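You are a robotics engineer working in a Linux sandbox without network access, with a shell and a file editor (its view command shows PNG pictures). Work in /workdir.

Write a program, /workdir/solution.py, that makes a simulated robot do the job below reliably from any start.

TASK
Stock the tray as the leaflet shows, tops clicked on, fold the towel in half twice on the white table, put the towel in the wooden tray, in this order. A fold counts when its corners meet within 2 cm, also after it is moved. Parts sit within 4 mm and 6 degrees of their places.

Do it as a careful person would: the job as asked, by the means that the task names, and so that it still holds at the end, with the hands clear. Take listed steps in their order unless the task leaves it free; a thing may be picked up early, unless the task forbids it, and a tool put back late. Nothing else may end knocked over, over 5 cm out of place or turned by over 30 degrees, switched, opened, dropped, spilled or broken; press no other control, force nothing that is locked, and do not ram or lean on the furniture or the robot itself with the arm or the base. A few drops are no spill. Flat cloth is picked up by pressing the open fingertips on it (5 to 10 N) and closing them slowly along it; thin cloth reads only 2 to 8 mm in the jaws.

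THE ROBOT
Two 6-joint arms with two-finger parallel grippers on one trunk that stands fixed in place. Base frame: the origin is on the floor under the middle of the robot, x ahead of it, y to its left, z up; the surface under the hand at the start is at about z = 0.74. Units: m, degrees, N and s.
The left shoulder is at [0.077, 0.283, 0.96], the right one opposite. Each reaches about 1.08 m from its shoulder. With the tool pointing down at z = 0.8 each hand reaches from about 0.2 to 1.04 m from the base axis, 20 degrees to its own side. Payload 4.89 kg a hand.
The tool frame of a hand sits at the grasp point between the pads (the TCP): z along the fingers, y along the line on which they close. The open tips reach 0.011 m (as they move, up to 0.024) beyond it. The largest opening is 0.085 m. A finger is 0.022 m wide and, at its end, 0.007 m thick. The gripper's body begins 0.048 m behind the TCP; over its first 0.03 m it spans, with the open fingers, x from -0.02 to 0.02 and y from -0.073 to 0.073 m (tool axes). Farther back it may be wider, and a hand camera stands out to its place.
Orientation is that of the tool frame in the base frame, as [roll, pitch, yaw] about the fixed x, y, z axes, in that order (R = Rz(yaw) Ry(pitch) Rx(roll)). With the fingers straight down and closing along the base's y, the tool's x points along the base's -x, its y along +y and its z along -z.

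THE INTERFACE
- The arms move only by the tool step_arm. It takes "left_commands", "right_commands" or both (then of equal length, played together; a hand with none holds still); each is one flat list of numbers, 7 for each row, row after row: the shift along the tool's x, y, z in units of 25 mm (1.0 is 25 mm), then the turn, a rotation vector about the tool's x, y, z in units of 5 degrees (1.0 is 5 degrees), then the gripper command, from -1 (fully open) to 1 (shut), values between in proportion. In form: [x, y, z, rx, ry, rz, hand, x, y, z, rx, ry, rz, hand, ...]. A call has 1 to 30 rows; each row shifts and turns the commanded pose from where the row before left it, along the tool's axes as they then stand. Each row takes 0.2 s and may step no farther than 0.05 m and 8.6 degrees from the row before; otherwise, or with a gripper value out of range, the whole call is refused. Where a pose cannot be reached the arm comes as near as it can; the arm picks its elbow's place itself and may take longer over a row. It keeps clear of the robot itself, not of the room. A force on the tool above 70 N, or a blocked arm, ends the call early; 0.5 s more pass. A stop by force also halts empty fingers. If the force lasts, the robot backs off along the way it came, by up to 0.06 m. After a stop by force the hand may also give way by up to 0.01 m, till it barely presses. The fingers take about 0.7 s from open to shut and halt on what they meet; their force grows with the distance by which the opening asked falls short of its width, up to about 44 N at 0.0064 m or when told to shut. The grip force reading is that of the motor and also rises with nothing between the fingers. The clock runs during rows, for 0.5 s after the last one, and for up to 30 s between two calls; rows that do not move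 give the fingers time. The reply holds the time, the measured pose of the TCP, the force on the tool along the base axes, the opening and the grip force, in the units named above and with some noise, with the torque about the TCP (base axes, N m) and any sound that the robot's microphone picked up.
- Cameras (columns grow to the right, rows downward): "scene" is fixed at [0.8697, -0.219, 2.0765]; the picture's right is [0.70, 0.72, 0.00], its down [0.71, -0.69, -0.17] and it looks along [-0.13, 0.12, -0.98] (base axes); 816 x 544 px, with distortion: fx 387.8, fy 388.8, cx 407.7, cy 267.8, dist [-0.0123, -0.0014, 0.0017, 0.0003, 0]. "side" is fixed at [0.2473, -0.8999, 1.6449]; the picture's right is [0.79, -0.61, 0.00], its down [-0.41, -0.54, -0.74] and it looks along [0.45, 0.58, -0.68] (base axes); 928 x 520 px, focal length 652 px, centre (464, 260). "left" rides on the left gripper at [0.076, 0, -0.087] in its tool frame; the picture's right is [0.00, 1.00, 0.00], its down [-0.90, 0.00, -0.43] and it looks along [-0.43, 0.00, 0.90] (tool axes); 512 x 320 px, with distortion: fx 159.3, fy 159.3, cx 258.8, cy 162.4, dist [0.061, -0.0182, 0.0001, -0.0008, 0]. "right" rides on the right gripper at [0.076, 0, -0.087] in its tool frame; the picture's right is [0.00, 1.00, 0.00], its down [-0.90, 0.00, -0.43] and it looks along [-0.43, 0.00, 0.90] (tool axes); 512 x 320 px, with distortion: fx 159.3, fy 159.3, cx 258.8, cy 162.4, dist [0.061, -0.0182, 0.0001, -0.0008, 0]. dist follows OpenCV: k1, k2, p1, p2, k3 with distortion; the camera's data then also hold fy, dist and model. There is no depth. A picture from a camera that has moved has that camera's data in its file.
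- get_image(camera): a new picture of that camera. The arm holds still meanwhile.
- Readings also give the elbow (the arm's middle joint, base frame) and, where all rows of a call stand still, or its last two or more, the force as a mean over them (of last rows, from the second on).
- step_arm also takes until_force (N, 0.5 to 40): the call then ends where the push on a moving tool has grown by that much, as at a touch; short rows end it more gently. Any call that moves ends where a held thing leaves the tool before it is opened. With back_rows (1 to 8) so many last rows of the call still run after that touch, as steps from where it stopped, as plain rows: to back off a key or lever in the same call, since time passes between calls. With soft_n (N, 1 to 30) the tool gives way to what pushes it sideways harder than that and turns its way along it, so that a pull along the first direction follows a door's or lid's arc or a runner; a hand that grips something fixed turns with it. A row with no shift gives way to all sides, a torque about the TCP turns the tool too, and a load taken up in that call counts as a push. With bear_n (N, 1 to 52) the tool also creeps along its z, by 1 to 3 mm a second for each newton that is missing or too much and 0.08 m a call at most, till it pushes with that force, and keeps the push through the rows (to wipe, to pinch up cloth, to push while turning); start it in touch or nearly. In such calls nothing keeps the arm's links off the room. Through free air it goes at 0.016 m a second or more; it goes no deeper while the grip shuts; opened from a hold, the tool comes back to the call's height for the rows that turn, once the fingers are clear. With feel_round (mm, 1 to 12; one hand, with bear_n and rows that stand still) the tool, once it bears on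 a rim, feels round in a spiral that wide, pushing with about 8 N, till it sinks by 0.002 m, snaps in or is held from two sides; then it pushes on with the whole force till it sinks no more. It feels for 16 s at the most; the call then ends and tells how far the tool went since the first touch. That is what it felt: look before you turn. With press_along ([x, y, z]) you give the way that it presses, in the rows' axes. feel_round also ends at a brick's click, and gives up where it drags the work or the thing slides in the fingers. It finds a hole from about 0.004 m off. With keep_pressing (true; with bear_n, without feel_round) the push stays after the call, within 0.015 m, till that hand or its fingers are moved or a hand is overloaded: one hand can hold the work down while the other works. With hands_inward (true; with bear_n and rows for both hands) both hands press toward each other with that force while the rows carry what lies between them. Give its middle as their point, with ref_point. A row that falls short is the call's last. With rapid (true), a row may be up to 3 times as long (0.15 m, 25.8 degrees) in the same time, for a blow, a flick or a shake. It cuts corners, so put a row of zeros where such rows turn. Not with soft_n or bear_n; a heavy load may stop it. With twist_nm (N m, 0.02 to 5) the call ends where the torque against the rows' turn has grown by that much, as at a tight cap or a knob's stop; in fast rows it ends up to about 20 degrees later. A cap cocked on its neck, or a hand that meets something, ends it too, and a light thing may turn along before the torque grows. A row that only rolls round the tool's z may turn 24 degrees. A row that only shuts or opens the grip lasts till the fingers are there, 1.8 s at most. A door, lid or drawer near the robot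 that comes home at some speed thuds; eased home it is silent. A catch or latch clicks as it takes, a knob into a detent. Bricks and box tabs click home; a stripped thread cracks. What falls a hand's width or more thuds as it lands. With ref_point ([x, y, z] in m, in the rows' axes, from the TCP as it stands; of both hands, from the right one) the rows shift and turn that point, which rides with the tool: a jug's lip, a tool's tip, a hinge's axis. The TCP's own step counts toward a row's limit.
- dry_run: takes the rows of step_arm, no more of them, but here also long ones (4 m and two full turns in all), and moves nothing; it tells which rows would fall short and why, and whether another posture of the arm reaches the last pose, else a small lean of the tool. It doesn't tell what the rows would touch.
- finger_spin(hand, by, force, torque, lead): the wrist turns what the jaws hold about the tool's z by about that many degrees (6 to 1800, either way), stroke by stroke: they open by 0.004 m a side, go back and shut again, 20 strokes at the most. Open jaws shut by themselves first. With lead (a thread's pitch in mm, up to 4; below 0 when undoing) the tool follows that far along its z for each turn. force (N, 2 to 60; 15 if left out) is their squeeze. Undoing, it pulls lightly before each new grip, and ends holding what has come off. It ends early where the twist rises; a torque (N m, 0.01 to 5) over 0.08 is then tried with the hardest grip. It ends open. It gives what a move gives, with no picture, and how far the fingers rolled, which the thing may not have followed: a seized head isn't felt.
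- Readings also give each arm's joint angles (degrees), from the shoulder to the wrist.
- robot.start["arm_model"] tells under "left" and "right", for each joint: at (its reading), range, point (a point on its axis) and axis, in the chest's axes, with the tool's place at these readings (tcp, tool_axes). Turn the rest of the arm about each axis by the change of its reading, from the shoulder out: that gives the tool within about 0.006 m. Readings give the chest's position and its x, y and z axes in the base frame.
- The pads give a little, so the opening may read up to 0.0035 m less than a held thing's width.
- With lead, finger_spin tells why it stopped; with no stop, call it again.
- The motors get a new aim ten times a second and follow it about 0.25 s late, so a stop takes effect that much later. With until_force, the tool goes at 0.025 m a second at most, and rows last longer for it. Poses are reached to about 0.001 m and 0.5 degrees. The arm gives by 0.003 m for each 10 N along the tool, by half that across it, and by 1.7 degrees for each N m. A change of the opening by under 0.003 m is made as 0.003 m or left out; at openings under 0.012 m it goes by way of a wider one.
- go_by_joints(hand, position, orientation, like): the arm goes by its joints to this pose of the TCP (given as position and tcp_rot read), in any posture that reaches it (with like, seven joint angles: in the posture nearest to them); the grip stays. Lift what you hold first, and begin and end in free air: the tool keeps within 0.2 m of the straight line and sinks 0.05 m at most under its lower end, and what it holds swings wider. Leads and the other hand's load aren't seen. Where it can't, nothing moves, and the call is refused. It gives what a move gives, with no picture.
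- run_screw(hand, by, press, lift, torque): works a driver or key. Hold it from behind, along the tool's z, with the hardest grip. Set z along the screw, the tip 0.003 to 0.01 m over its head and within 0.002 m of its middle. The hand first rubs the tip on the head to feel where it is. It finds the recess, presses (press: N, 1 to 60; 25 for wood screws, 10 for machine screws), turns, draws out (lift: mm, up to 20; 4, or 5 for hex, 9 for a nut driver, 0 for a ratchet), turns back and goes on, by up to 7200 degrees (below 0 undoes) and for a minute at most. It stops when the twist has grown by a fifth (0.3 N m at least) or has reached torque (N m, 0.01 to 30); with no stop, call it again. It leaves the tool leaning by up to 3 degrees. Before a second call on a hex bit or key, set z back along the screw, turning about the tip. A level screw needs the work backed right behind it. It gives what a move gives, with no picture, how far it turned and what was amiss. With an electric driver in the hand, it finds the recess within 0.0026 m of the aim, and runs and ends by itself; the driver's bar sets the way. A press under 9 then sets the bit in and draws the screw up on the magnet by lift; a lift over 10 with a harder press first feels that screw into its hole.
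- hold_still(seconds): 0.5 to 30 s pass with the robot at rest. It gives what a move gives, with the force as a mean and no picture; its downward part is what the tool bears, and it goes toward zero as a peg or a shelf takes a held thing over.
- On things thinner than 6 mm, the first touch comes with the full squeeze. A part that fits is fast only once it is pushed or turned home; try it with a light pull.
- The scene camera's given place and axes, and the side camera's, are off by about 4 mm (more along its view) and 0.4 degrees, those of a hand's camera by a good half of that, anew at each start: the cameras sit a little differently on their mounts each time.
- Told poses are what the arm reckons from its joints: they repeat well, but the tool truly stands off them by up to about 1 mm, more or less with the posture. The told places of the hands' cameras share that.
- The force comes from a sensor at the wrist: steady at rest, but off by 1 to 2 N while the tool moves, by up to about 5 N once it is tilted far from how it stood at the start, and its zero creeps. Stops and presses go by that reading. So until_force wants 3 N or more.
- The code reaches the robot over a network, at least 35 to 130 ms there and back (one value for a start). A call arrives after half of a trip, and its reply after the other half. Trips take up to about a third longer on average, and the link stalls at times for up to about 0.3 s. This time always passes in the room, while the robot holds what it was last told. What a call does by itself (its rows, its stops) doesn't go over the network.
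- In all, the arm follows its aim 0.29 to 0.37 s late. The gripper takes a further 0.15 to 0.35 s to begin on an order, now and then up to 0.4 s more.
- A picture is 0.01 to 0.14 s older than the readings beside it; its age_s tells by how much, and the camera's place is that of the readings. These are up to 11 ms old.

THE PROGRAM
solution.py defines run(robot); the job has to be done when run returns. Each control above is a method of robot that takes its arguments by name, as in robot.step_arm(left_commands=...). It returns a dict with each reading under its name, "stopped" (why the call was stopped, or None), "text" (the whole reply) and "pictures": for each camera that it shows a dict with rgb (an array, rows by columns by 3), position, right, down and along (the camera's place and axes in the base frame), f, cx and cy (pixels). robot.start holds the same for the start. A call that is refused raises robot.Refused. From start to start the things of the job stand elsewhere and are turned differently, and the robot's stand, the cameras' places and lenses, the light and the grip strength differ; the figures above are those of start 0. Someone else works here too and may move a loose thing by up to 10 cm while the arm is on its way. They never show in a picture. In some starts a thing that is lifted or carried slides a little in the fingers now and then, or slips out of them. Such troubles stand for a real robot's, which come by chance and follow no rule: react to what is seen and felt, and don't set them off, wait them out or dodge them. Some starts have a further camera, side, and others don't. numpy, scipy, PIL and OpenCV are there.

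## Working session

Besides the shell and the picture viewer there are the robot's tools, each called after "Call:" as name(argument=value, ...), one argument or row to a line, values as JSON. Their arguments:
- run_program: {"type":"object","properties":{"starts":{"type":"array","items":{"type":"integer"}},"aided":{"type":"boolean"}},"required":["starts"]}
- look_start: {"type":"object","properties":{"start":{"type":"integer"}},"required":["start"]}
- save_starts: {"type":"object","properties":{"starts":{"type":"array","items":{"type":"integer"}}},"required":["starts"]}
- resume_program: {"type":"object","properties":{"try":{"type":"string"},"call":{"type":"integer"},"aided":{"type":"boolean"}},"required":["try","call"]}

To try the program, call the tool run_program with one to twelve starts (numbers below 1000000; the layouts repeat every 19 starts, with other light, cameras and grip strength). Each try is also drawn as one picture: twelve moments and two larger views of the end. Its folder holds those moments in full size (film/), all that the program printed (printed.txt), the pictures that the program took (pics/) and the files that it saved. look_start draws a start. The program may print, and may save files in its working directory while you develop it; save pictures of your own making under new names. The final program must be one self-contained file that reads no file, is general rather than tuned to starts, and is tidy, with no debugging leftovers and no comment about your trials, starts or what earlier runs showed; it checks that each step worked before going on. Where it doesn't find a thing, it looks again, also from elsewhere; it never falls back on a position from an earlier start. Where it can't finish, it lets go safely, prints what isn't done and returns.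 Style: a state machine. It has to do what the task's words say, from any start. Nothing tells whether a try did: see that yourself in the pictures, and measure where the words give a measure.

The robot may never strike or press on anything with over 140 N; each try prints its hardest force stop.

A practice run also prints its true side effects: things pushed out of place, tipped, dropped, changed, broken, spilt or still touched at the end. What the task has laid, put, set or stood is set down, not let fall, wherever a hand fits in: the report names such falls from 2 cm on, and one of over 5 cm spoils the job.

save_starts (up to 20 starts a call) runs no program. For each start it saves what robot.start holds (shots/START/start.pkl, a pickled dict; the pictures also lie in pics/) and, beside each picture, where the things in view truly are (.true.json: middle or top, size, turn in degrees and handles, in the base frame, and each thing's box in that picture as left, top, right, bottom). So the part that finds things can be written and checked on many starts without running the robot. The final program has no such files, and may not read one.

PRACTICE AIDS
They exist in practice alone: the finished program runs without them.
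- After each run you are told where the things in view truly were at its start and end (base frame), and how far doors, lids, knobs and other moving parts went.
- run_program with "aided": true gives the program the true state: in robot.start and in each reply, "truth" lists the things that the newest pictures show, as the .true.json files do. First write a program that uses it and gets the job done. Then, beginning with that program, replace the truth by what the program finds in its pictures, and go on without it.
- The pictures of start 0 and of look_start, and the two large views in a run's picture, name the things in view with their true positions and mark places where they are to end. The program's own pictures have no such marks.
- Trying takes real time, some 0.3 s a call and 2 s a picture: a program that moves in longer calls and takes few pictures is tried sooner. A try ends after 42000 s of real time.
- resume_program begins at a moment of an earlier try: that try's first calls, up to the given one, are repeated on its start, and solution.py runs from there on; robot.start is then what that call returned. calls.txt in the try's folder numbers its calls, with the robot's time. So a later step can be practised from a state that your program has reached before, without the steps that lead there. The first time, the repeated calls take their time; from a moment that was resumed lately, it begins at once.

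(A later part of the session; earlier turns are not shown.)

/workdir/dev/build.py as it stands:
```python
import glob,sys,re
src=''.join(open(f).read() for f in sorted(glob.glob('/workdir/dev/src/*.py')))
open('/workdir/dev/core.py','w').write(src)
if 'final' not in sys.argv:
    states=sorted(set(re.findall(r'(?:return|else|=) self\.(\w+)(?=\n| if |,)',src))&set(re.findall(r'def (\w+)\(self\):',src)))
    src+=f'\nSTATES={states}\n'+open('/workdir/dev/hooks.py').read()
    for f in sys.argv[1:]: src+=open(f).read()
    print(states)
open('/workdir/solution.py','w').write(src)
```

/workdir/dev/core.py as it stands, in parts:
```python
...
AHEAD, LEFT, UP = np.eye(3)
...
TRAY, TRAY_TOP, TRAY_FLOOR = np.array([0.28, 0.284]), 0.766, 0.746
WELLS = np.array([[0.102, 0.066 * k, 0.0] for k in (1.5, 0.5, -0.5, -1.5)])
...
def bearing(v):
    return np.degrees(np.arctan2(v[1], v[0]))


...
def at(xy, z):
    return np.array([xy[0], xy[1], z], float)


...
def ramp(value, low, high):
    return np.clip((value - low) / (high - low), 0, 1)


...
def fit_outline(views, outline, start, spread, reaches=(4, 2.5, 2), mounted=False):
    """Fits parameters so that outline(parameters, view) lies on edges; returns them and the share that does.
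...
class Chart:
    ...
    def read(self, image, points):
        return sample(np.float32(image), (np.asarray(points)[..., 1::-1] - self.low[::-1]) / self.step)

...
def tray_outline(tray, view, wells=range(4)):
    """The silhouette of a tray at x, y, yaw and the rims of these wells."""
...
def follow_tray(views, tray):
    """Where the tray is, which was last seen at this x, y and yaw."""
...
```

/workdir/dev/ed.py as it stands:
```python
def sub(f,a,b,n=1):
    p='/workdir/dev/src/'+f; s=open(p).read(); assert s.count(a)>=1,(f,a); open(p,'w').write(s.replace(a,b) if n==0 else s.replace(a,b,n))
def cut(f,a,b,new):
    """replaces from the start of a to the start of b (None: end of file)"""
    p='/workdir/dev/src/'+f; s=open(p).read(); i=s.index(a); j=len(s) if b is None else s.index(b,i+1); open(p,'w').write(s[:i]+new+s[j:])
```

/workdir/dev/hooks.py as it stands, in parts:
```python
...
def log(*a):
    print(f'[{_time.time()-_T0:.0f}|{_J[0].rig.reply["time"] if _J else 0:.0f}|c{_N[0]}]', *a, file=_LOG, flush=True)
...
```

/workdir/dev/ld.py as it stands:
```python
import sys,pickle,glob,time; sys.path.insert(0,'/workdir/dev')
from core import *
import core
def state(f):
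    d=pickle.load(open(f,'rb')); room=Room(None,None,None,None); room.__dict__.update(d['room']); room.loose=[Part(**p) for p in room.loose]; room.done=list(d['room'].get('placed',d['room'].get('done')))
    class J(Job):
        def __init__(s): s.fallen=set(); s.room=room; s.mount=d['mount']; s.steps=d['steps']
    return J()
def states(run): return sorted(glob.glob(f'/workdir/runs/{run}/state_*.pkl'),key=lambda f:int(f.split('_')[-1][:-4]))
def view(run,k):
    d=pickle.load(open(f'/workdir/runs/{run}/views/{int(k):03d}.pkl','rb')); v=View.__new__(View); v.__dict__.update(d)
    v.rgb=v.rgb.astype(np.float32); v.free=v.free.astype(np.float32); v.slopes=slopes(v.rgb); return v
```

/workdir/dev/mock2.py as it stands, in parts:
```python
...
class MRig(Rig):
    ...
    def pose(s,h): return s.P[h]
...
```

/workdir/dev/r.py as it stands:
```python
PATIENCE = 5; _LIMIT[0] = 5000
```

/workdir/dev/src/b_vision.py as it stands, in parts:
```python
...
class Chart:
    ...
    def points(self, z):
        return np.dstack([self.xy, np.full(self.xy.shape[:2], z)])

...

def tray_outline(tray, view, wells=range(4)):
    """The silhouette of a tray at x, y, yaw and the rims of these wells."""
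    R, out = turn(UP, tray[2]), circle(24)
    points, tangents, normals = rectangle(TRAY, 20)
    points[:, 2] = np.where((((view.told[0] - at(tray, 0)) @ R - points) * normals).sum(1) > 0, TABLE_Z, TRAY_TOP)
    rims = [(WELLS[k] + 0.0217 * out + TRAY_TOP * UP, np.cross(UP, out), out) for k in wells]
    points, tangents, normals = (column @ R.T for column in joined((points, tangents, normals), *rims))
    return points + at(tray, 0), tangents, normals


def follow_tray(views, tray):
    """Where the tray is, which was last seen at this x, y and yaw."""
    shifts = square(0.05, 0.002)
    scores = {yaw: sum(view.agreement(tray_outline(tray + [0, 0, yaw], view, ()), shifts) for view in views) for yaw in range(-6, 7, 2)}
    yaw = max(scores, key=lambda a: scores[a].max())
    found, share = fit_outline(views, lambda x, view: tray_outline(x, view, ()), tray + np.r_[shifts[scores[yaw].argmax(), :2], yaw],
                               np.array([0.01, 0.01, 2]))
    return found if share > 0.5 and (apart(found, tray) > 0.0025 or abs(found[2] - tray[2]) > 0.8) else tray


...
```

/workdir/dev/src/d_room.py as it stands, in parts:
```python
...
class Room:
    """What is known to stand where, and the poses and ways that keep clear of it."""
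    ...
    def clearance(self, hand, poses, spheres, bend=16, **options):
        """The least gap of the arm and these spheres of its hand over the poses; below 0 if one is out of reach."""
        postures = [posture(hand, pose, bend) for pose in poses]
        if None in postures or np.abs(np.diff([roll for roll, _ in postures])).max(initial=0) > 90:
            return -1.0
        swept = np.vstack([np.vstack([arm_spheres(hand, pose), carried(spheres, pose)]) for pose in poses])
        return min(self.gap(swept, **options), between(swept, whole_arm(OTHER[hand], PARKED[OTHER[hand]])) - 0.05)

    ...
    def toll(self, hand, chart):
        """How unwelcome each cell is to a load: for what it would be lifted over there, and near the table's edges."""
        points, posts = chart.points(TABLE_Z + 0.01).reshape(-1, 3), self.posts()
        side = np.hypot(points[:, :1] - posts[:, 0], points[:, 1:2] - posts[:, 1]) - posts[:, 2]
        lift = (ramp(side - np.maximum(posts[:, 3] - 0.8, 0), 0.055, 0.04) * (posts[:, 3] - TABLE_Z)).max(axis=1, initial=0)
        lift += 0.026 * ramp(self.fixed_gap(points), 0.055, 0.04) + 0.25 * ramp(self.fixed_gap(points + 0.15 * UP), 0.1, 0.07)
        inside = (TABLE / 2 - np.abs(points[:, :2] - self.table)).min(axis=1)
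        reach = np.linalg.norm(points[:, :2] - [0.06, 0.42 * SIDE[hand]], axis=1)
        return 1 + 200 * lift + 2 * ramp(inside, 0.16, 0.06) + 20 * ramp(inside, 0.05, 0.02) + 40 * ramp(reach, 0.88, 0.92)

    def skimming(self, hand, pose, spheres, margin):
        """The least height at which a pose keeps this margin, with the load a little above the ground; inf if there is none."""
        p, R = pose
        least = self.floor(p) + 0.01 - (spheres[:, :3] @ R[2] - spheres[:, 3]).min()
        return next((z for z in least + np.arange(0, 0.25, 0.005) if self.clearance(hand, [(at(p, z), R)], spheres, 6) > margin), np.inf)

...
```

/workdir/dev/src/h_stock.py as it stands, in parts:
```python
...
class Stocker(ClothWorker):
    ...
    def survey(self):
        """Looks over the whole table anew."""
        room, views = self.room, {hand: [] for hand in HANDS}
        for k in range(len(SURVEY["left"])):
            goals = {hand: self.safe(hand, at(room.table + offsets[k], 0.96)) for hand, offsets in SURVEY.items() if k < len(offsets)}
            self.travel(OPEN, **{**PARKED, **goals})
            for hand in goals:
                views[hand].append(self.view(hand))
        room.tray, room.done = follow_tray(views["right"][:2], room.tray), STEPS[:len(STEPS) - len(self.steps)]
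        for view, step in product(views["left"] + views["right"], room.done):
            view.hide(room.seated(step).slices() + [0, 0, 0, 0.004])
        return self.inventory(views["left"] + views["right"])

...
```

View /workdir/view/out.png

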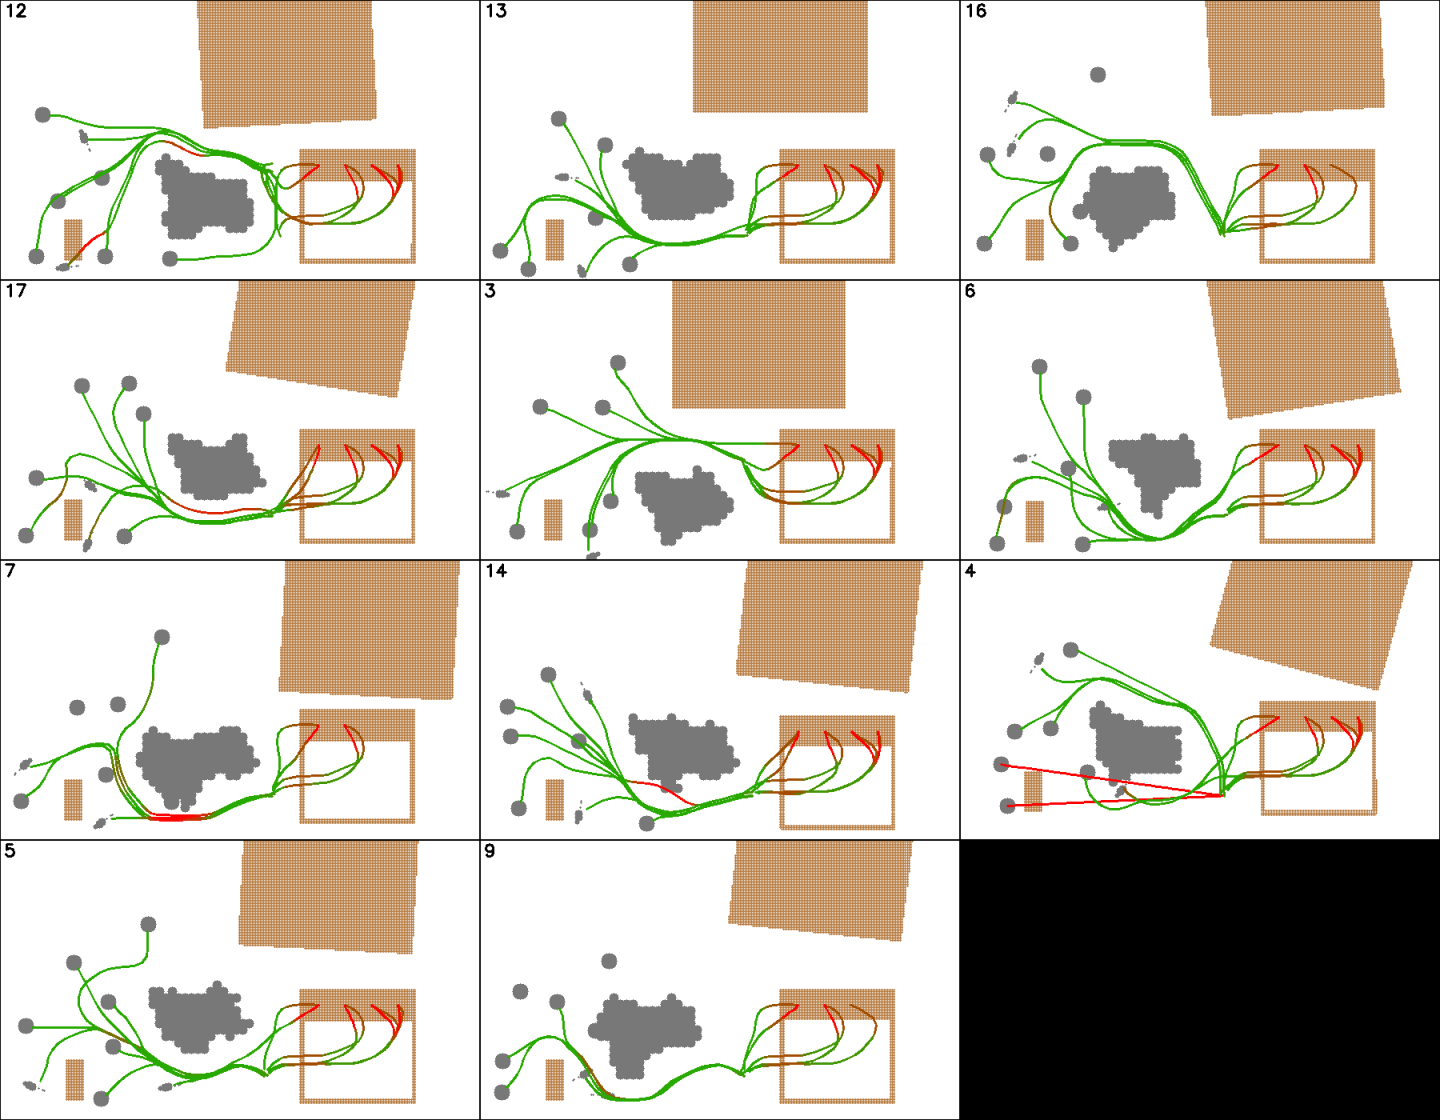

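```bash
cd /workdir && python - <<'E'
import sys; sys.path.insert(0,'dev')
from ed import *
sub('d_room.py','return 1 + 200 * lift + 2 * ramp(inside, 0.16, 0.06) + 20','return (1 + 200 * lift) * (1 + 2 * ramp(inside, 0.17, 0.06)) + 20')
sub('d_room.py','''        return next((z for z in least''','''        margin = min(margin, abs(self.clearance(hand, [(at(p, least + 0.12), R)], spheres, 6)) / 2)
        return next((z for z in least''')
E
python dev/build.py dev/r.py >/dev/null; time python dev/mock2.py 4 7 6 12 | sed 's/ n[0-9]*//g'; cat > /tmp/a.py <<'E'
import sys,re; sys.path.insert(0,'/workdir/dev')
from ld import *
for run,ks in (('012_start3',(46,48)),('012_start3',(29,31)),('012_start0',(47,49)),('012_start6',(53,55))):
    J=state(states(run)[0]); vs=[view(run,k) for k in ks]; t0=time.time(); print([v.camera for v in vs],J.room.tray,follow_tray(vs,J.room.tray),[(t['centre'],t['yaw']) for t in vs[0].truth if t['name']=='wooden tray' and 'centre' in t],time.time()-t0)
E
python /tmp/a.py
```

```text
12 stocked 352s cpu 22 oilR h20/10 e44 g14 | vinL h16/10 e110 g27 | vinR h41/25 e161 g14 | pouL h20/11 e243 g15 | pouR h36/13 e228 g12 | FALLBACK | pouL h90/85 e33 g20 | pouR h41/20 e141 g13 | salL h16/11 e194 g27 | salR h41/22 e140 g14 | pepL h16/10 e120 g27 | pepR h41/21 e140 g14 | topL h16/11 e167 g20 | topR h56/24 e140 g12 | topL h16/10 e98 g20 | topR h41/22 e140 g12
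6 stocked 316s cpu 14 oilR h17/10 e50 g14 | vinL h16/11 e50 g29 | vinR h41/24 e159 g14 | pouR h22/11 e49 g13 | pouL h20/11 e54 g18 | pouR h42/22 e132 g12 | FALLBACK | salL h66/60 e41 g21 | salR h41/24 e140 g14 | pepL h16/11 e52 g27 | pepR h41/23 e140 g15 | topL h16/10 e53 g23 | topR h60/26 e140 g14 | topL h16/10 e52 g17 | topR h41/23 e140 g14
7 uncover 184s cpu 8 oilL h30/13 e14 g13 | oilR h22/11 e165 g14 | vinL h85/43 e105 g13 | vinR h41/25 e155 g14 | pouL h20/11 e18 g16 | pouR h33/15 e127 g12 | pouL h30/13 e13 g15 | pouR h41/21 e120 g12
4 stocked 313s cpu 15 FALLBACK | oilL h126/107 e103 g62 | oilR h23/12 e167 g14 | FALLBACK | vinL h86/76 e85 g50 | vinR h41/24 e159 g14 | pouR h39/16 e88 g10 | pouL h20/11 e113 g18 | pouR h41/21 e136 g13 | salR h41/17 e76 g14 | pepL h16/10 e110 g26 | pepR h41/22 e158 g14 | topL h16/11 e110 g20 | topR h55/25 e159 g14 | topL h16/10 e110 g18 | topR h41/23 e159 g14
['right', 'right'] [ 0.61958428 -0.41485957 -0.06845621] [ 0.62601208 -0.39356409  2.28429953] [([0.62, -0.394, 0.753], -88.0)] 0.3630049228668213
['right', 'right'] [ 0.61958428 -0.41485957 -0.06845621] [ 0.62470767 -0.41473158 -0.03131468] [([0.619, -0.415, 0.753], -90.0)] 0.3358273506164551
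['right', 'right'] [ 0.56881219 -0.36442809 -0.05497183] [ 0.56881219 -0.36442809 -0.05497183] [([0.569, -0.365, 0.753], -90.0)] 0.3523271083831787
['right', 'right'] [ 0.719215   -0.31582537 -0.01306525] [ 0.72436738 -0.31589375  0.00272818] [([0.719, -0.315, 0.753], -90.0)] 0.35541772842407227
real	0m59.774s
user	0m54.706s
sys	0m1.031s
```

```bash
cd /workdir && python - <<'E'
import sys; sys.path.insert(0,'dev')
from ed import *
sub('d_room.py','20 * ramp(inside, 0.05, 0.02)','150 * ramp(inside, 0.052, 0.025)')
E
python dev/build.py dev/r.py >/dev/null; cat > /tmp/a.py <<'E'
import sys,re; sys.path.insert(0,'/workdir/dev')
import ld
from ld import *
sk=Room.skimming
def s2(s,hand,pose,sp,m):
    z=sk(s,hand,pose,sp,m)
    if not np.isfinite(z): print('inf',np.round(pose[0],3),round(bearing(-pose[1][:,0])),[round(s.clearance(hand,[(at(pose[0],z),pose[1])],sp,6),3) for z in (.82,.9,1.)])
    return z
Room.skimming=s2
cl=Room.clearance
def c2(s,hand,poses,sp,*a,**k):
    g=cl(s,hand,poses,sp,*a,**k)
    if sys._getframe(1).f_code.co_name=='low_way' and g<=0: print('final',g,len(poses),[round(cl(s,hand,[p],sp,6)*1000) for p in poses][:14])
    return g
Room.clearance=c2
sys.argv=['','4','6','12']; exec(open('/workdir/dev/mock2.py').read())
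E
python /tmp/a.py | cut -c1-150 | awk '/^inf/{n++; if(n%6!=1) next} {print}' | head -30
cat > /tmp/b.py <<'E'
import sys,re; sys.path.insert(0,'/workdir/dev')
from ld import *
for run in ('012_start3','012_start0','012_start6','012_start16','012_start12','012_start1'):
    L=open(f'/workdir/runs/{run}/log.txt').read().split('STATE survey')[1:]
    for l in L[:1]+L[2:3]+L[-1:]:
        ks=re.findall(r'view (\d+) right',l)[:3]
        J=state(states(run)[0]); vs=[view(run,k) for k in ks]; T=[t['centre'][:2]+[t['yaw']+90] for v in vs for t in v.truth if t['name']=='wooden tray' and 'centre' in t][0]
        o=[]
        for n,w in ((2,()),(3,()),(2,range(4)),(3,range(4))):
            x,sh=fit_outline(vs[:n],lambda x,v:tray_outline(x,v,w),np.array(T)+[.002,.002,0],np.array([.01,.01,2])); o.append(f'{np.round((x-T)*[1000,1000,1],1)} {sh:.2f}')
        print(run,*o)
E
python /tmp/b.py
```

```text
inf [0.593 0.398 0.   ] 122 [np.float64(-0.003), np.float64(-0.003), np.float64(-0.003)]
inf [0.68  0.391 0.   ] 134 [np.float64(-0.001), np.float64(-0.001), np.float64(-0.001)]
inf [0.784 0.139 0.   ] 173 [-1.0, -1.0, -1.0]
inf [0.624 0.407 0.   ] 48 [np.float64(-0.011), np.float64(-0.011), np.float64(-0.011)]
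12 stocked 352s cpu 22 oilR n27 h18/10 e51 g14 | vinL n32 h16/10 e110 g27 | vinR n20 h41/25 e161 g14 | pouL n38 h20/11 e243 g15 | pouR n32 h36/13 e228
6 stocked 317s cpu 10 oilR n31 h18/10 e52 g14 | vinL n26 h16/11 e52 g29 | vinR n21 h41/24 e159 g14 | pouR n35 h22/11 e49 g13 | pouL n29 h20/11 e54 g18
inf [0.683 0.52  0.   ] 15 [np.float64(-0.002), np.float64(-0.002), np.float64(-0.002)]
inf [0.81 0.29 0.  ] 170 [-1.0, -1.0, -1.0]
inf [0.821 0.245 0.   ] -173 [-1.0, -1.0, -1.0]
inf [0.786 0.146 0.   ] 168 [-1.0, -1.0, -1.0]
inf [0.678 0.519 0.   ] 112 [np.float64(-0.001), np.float64(-0.001), np.float64(-0.001)]
inf [0.785 0.358 0.   ] -175 [-1.0, -1.0, -1.0]
inf [0.802 0.18  0.   ] 177 [-1.0, -1.0, -1.0]
inf [0.777 0.129 0.   ] 161 [-1.0, -1.0, -1.0]
4 stocked 313s cpu 13 FALLBACK | oilL n38 h126/107 e103 g62 | oilR n16 h23/12 e167 g14 | FALLBACK | vinL n33 h86/76 e85 g50 | vinR n21 h41/24 e159 g14
012_start3 [ 5.7  0.3 -0. ] 0.83 [ 0.4  0.2 -0.1] 0.94 [ 0.5  0.2 -0.1] 0.76 [ 0.4  0.2 -0.1] 0.73
012_start3 [6.2 0.5 0.3] 0.83 [0.7 0.3 0.3] 0.90 [6.1 0.5 0.3] 0.57 [0.8 0.3 0.3] 0.66
012_start3 [6.1 0.7 0.3] 0.80 [0.7 0.4 0.3] 0.87 [0.8 0.5 0.3] 0.67 [0.8 0.4 0.3] 0.62
012_start0 [-0.2  0.5 -0. ] 0.99 [-0.2  0.5 -0. ] 0.97 [-0.3  0.5 -0.1] 1.00 [-0.3  0.4 -0.1] 0.98
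012_start0 [ 5.4  0.5 -0.1] 0.83 [ 0.   0.5 -0.1] 0.94 [ 0.   0.5 -0.1] 0.84 [-0.1  0.5 -0.1] 0.82
012_start0 [ 5.3  0.4 -0. ] 0.84 [ 5.3  0.4 -0. ] 0.79 [ 5.3  0.5 -0. ] 0.58 [-0.2  0.4 -0. ] 0.70
012_start6 [-0.  -1.1 -0.1] 0.94 [ 0.  -1.2 -0.1] 0.91 [-0.2 -1.  -0. ] 0.97 [-0.  -1.2 -0. ] 0.96
012_start6 [ 5.4 -0.9  0. ] 0.81 [ 5.3 -1.  -0. ] 0.75 [ 5.4 -0.9 -0. ] 0.58 [-0.1 -1.  -0. ] 0.69
012_start6 [ 5.3 -0.9 -0. ] 0.81 [-0.1 -1.  -0. ] 0.88 [ 5.3 -0.9 -0.1] 0.57 [-0.1 -1.  -0. ] 0.66
012_start16 [5.6 0.1 0. ] 0.84 [0.1 0.1 0. ] 0.93 [0.1 0.  0. ] 0.77 [ 0.1 -0.   0. ] 0.75
012_start16 [5.5 0.2 0. ] 0.83 [0.3 0.2 0. ] 0.90 [0.2 0.2 0. ] 0.72 [0.2 0.2 0. ] 0.70
012_start16 [ 5.5  0.1 -0. ] 0.79 [0.2 0.1 0. ] 0.88 [ 0.1  0.1 -0. ] 0.69 [ 0.1  0.  -0. ] 0.68
012_start12 [ 4.9  0.1 -0.2] 0.80 [ 4.8  0.  -0.2] 0.74 [-0.7  0.1 -0.2] 0.83 [-0.7 -0.  -0.3] 0.79
012_start12 [ 4.7  0.1 -0.2] 0.80 [ 4.7  0.1 -0.2] 0.73 [-0.8  0.1 -0.2] 0.83 [-0.8 -0.  -0.2] 0.81
012_start12 [ 4.9  0.1 -0.2] 0.81 [ 4.9  0.  -0.2] 0.75 [-0.6  0.  -0.2] 0.83 [-0.8 -0.  -0.2] 0.78
012_start1 [5.3 0.5 0.1] 0.77 [-0.1  0.5  0.1] 0.93 [-0.1  0.4  0.1] 0.94 [0.  0.2 0. ] 0.80
012_start1 [5.3 0.6 0.1] 0.77 [-0.2  0.6  0.1] 0.89 [-0.2  0.6  0.1] 0.92 [-0.   0.4  0. ] 0.74
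012_start1 [5.1 0.4 0.1] 0.78 [-0.2  0.5  0.2] 0.87 [-0.2  0.4  0.1] 0.90 [-0.1  0.2  0. ] 0.77
```

```bash
cd /workdir && python - <<'E'
import sys; sys.path.insert(0,'dev')
from ed import *
sub('d_room.py','''        return (1 + 200 * lift) * (1 + 2 * ramp(inside, 0.17, 0.06)) + 150 * ramp(inside, 0.052, 0.025) + 40 * ramp(reach, 0.88, 0.92)''',
'''        awkward = 40 * ramp(reach, 0.88, 0.92) + 30 * ramp(points[:, 1] - self.table[1], 0.47, 0.56)
        return (1 + 200 * lift) * (1 + 2 * ramp(inside, 0.17, 0.06)) + 150 * ramp(inside, 0.052, 0.025) + awkward''')
sub('d_room.py','for what it would be lifted over there, and near the table\'s edges."""','for what it would be lifted over, near the table\'s edges, and where the arm is ill at ease."""')
sub('b_vision.py','tray_outline(tray + [0, 0, yaw], view, ())','tray_outline(tray + [0, 0, yaw], view)')
sub('b_vision.py','''fit_outline(views, lambda x, view: tray_outline(x, view, ()), tray + np.r_[shifts[scores[yaw].argmax(), :2], yaw],
                               np.array([0.01, 0.01, 2]))''','''fit_outline(views, tray_outline, tray + np.r_[shifts[scores[yaw].argmax(), :2], yaw], np.array([0.01, 0.01, 2]))''')
sub('b_vision.py','def tray_outline(tray, view, wells=range(4)):\n    """The silhouette of a tray at x, y, yaw and the rims of these wells."""','def tray_outline(tray, view):\n    """The silhouette of a tray at x, y, yaw and the rims of its wells."""')
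sub('b_vision.py','rims = [(WELLS[k] + 0.0217 * out + TRAY_TOP * UP, np.cross(UP, out), out) for k in wells]','rims = [(well + 0.0217 * out + TRAY_TOP * UP, np.cross(UP, out), out) for well in WELLS]')
sub('h_stock.py','follow_tray(views["right"][:2], room.tray)','follow_tray(views["right"], room.tray)')
E
python dev/build.py dev/r.py >/dev/null;  python dev/mock2.py 4 7 12 | sed 's/ n[0-9]*//g'; cat > /tmp/b.py <<'E'
import sys,re; sys.path.insert(0,'/workdir/dev')
from ld import *
for run in ('012_start3','012_start0','012_start6','012_start16','012_start12','012_start1'):
    L=open(f'/workdir/runs/{run}/log.txt').read().split('STATE survey')[1:]; o=[]
    for l in L[:1]+L[2:3]+L[-1:]:
        ks=re.findall(r'view (\d+) right',l)[:3]
        J=state(states(run)[0]); vs=[view(run,k) for k in ks]; T=[t['centre'][:2]+[t['yaw']+90] for v in vs for t in v.truth if t['name']=='wooden tray' and 'centre' in t][0]
        o.append(np.round((follow_tray(vs,J.room.tray)-T)*[1000,1000,1],1))
    print(run,*o)
E
python /tmp/b.py
```

```text
12 stocked 351s cpu 23 oilR h18/10 e51 g14 | vinL h16/10 e110 g27 | vinR h41/25 e161 g14 | pouL h20/11 e243 g15 | pouR h36/13 e228 g12 | pouL h55/21 e51 g12 | pouR h41/20 e141 g13 | salL h16/11 e194 g27 | salR h41/22 e140 g14 | pepL h16/10 e120 g27 | pepR h41/21 e140 g14 | topL h16/11 e167 g20 | topR h56/24 e140 g12 | topL h16/10 e108 g20 | topR h41/22 e140 g12
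7 uncover 184s cpu 8 oilL h85/37 e93 g15 | oilR h22/11 e165 g14 | vinL h85/43 e105 g13 | vinR h41/25 e155 g14 | pouL h85/47 e95 g15 | pouR h33/15 e127 g12 | pouL h85/39 e93 g15 | pouR h41/21 e120 g12
4 stocked 316s cpu 12 oilL h30/13 e110 g13 | oilR h23/12 e167 g14 | vinL h35/16 e110 g13 | vinR h41/24 e159 g14 | pouR h39/16 e88 g10 | pouL h20/11 e113 g18 | pouR h41/21 e136 g13 | salR h41/17 e76 g14 | pepL h16/10 e110 g26 | pepR h41/22 e158 g14 | topL h16/11 e110 g20 | topR h55/25 e159 g14 | topL h16/10 e110 g18 | topR h41/23 e159 g14
012_start3 [ 0.6  0.1 -0.1] [0.8 0.3 0.3] [0.8 0.4 0.3]
012_start0 [-0.2  0.6 -0.1] [-0.2  0.6 -0.1] [-0.2  0.6 -0.1]
012_start6 [ 0.2 -0.8 -0. ] [ 0.2 -0.8 -0. ] [ 0.2 -0.8 -0. ]
012_start16 [0.4 0.3 0. ] [0.4 0.3 0. ] [0.4 0.3 0. ]
012_start12 [-0.8  0.1 -0.2] [-0.8  0.1 -0.2] [-0.8  0.1 -0.2]
012_start1 [-0.   0.2  0.1] [-0.   0.2  0.1] [-0.   0.2  0.1]
```

```bash
cd /workdir && cat dev/r.py && wc -l dev/src/*.py solution.py && ls runs | tail -20
```

```text
ctx5: src files now a_geometry b_vision c_parts d_room e_worker f_cloth g_clothworker h_stock i_towel z_main; stocking recovery (fallen, turn_over, uncover, press_home) written. dev/sm.py RUN = state summary per try
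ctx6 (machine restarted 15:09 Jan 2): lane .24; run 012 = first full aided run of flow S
PATIENCE = 5; _LIMIT[0] = 5000
   257 dev/src/a_geometry.py
   269 dev/src/b_vision.py
   216 dev/src/c_parts.py
   200 dev/src/d_room.py
   125 dev/src/e_worker.py
   126 dev/src/f_cloth.py
   177 dev/src/g_clothworker.py
   285 dev/src/h_stock.py
   254 dev/src/i_towel.py
    40 dev/src/z_main.py
  2072 solution.py
  4021 total
008_start1
008_start11
008_start12
008_start15
008_start4
009_start1
010_start1
011_start1
012_start0
012_start1
012_start10
012_start12
012_start13
012_start16
012_start17
012_start2
012_start3
012_start6
012_start7
012_start8
```

```bash
cd /workdir && cat dev/hooks.py
```

```text
# ======== development hooks
import time as _time, pickle as _pickle, functools as _ft, os as _os, traceback as _tb
_LOG = open('log.txt', 'w'); _T0 = _time.time(); _J = []; _N = [0]; _LIMIT = [4200]
def log(*a):
    print(f'[{_time.time()-_T0:.0f}|{_J[0].rig.reply["time"] if _J else 0:.0f}|c{_N[0]}]', *a, file=_LOG, flush=True)
def _mm(v): return np.round(np.array(v) * 1000, 1).tolist()
class _Robot:
    def __init__(s, r): s.r = r; s.start = r.start; s.truth = r.start.get('truth'); s.n = 0
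    def __getattr__(s, k):
        f = getattr(s.r, k)
        def g(**kw):
            if _time.time() - _T0 > _LIMIT[0]: raise TimeoutError('dev time limit')
            r = f(**kw); _N[0] += 1
            if k == 'get_image':
                s.truth = r.get('truth'); s.n += 1
                return r
            extra = [l[:170] for l in r['text'].split('\n') if not l.startswith(('left_', 'right_', 'chest', 'time')) and 'joints allow' not in l and 'as was asked' not in l]
            opts = {a: b for a, b in kw.items() if 'commands' not in a and a != 'press_along'}
            hs = [h for h in HANDS if h + '_commands' in kw] or HANDS
            log('   ', k, len(kw.get(hs[0] + '_commands', [])) // 7, opts or '', *[f"{h[0].upper()} {_mm(r[h+'_position'])} F{r[h+'_contact_force']} w{r[h+'_width']*1000:.1f}" for h in hs], extra or '')
            return r
        return g
    Refused = property(lambda s: s.r.Refused)
def _wrap(cls, name, after=None):
    f = getattr(cls, name)
    @_ft.wraps(f)
    def g(self, *a, **k):
        if after is None: log('STATE', name, getattr(self, 'steps', [])[:1])
        try: r = f(self, *a, **k)
        except Trouble as t:
            log('TROUBLE in', name, t); raise
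        if after: after(self, r, *a, **k)
        return r
    setattr(cls, name, g)
_TN = {'oil': 'oil cruet', 'vinegar': 'vinegar cruet', 'salt': 'salt shaker', 'pepper': 'pepper shaker', 'top': 'shaker top', 'pourer': 'pourer'}
def _err(self, part):
    T = [t for t in (self.rig.robot.truth or []) if t['name'] == _TN[part.name] and 'centre' in t]
    if not T: return ''
    c = part.point(part.kind.shape.height / 2); t = min(T, key=lambda t: np.linalg.norm(c - t['centre']))
    return f"err {_mm(c - t['centre'])} tilt {t['tilt']}"
def _save_view(self, v, camera):
    k = self.rig.robot.n
    st = dict(v.__dict__); st['rgb'] = v.rgb.astype(np.uint8); st['free'] = v.free > 0; del st['slopes']
    st.update(camera=camera, poses={h: self.rig.pose(h) for h in HANDS}, widths={h: self.rig.width(h) for h in HANDS}, truth=self.rig.robot.truth)
    _os.makedirs('views', exist_ok=True); _pickle.dump(st, open(f'views/{k:03d}.pkl', 'wb')); log('    view', k, camera)
_wrap(Worker, 'view', _save_view)
_wrap(Worker, 'examine', lambda s, r, hand, part, *a, **k: log('  examine', hand, part.name, r, _mm(part.foot), f'dir {bearing(part.axes[:,2]):.0f} score {part.score:.2f}', _err(s, part)))
_wrap(Worker, 'lower', lambda s, r, *a, **k: log('  lower', _mm(r)))
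_wrap(Stocker, 'inventory', lambda s, r, views: log('  inventory', [(p.name, _mm(p.foot[:2]), round(float(p.score), 2)) for p in s.room.loose], 'tray', np.round(s.room.tray, 4), 'table', np.round(s.room.table, 4), {k: _mm(m) for k, m in s.mount.items()}))
def _towel():
    for t in _J[0].rig.robot.truth or []:
        if t['name'] == 'towel' and 'own_corners' in t: return np.array(t['own_corners'])
def _i(v): return np.round(np.array(v) * 1000).astype(int).tolist()
def _near(p):
    c = _towel()
    if c is None: return ''
    k = np.linalg.norm(c - p, axis=1).argmin(); return f'c{k} err {_i(p - c[k])}'
_wrap(Cloth, 'corner', lambda s, r, o: log('  corner', o, _i(r.point), r.pattern, 'flaw', r.flaw, _near(r.point)))
_wrap(Cloth, 'uppermost', lambda s, r, o, n, p: log('  uppermost', o, _i(r.point), _i(r.pattern), 'flaw', r.flaw, _near(r.point)))
_wrap(Cloth, 'stacked', lambda s, r, o: log('  stacked', o, _i(r.point), _i(r.pattern), 'flaw', r.flaw, _near(r.point)))
_wrap(Cloth, 'flattened', lambda s, r, o, n, p: log('  flattened', o, _i(r), 'near', _i(n), _near(r)))
_wrap(ClothWorker, 'stretch', lambda s, r, most: log('  stretch', _i(r)))
_wrap(ClothWorker, 'pinch', lambda s, r, hand, p, *a: log('  pinch', hand, r, _i(p), _mm(s.rig.width(hand))))
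_wrap(ClothWorker, 'scoop', lambda s, r, l: log('  scoop', r, [_mm(s.rig.width(h)) for h in HANDS]))
_le = lowest_end
def lowest_end(views, top):
    r = _le(views, top)
    if len(views) > 1: log('  lowest_end', r[0] is not None and (_i(r[0]), _i(top[2] - r[0][2]), _near(r[0])), _i(r[1]))
    return r
def _truth(self, *a):
    if not self.rig.robot.start.get('truth') and not _os.environ.get('PICS'): return
    for cam in ('scene', 'side'):
        if cam in self.rig.robot.start['pictures']:
            self.view(cam); c = _towel()
            if c is not None: break
    if c is None: return log('  TRUE none')
    hs = []
    for h in HANDS:
        if self.holds(h):
            d = c - self.tip(h); k = np.linalg.norm(d, axis=1).argmin(); hs.append(f'{h[0].upper()}:c{k}{_i(d[k] @ self.rig.pose(h)[1])}')
    log('  TRUE', str(_i(c - self.spot(0))).replace(' ', ''), *hs)
_TOWEL = 'hang take_tip lay_diagonal take_flap spread leave_flat take_edge lay_out fold_over turn_round stow finish uncover'.split()
for _n in STATES:
    if _n in _TOWEL: _wrap(Job, _n, _truth)
    _wrap(Job, _n)
def _dump(job, name):
    room = dict(job.room.__dict__); room['loose'] = [p.__dict__ for p in room['loose']]; 
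    rest = {k: v for k, v in job.__dict__.items() if k in ('fallen', 'grips', 'lines', 'holder', 'rounds', 'turns', 'folds', 'points', 'stack', 'neat')}
    cs = {k: {h: c.__dict__ for h, c in getattr(job, k).items()} for k in ('corners', 'under')}
    _pickle.dump(dict(room=room, mount=job.mount, steps=job.steps, opening=job.rig.opening, rest=rest, cs=cs), open(name, 'wb'))
def _load(job, name):
    d = _pickle.load(open(name, 'rb')); job.room = Room(None, None, None, None); job.room.__dict__.update(d['room'])
    job.room.loose = [Part(**p) for p in job.room.loose]
    job.mount, job.steps, job.rig.opening = d['mount'], d['steps'], d['opening']
    job.__dict__.update(d.get('rest', {}))
    for k, v in d.get('cs', {}).items(): setattr(job, k, {h: Corner(**c) for h, c in v.items()})
def _dumping(name):
    f = getattr(Job, name)
    @_ft.wraps(f)
    def g(self):
        _dump(self, f'state_{_N[0]}.pkl'); return f(self)
    setattr(Job, name, g)
for _n in 'choose survey gather hang lay_diagonal spread take_edge lay_out check_fold turn_round stow'.split(): _dumping(_n)
def run(robot):
    job = Job(_Robot(robot)); _J.append(job)
    try: job.run()
    except Exception:
        log(_tb.format_exc()); print(_tb.format_exc()[-300:])
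def _resume(robot, file, state, patience=1, prep=None):
    global PATIENCE
    PATIENCE = patience
    job = Job(_Robot(robot)); _J.append(job); _load(job, '/workdir/runs/' + file)
    job.rig.opening = {h: job.rig.width(h) if job.rig.width(h) > 0.012 else 0.0 for h in HANDS}
    if prep: prep(job)
    job.overview = getattr(job, state)
    try: job.run()
    except Exception:
        log(_tb.format_exc()); print(_tb.format_exc()[-300:])
```

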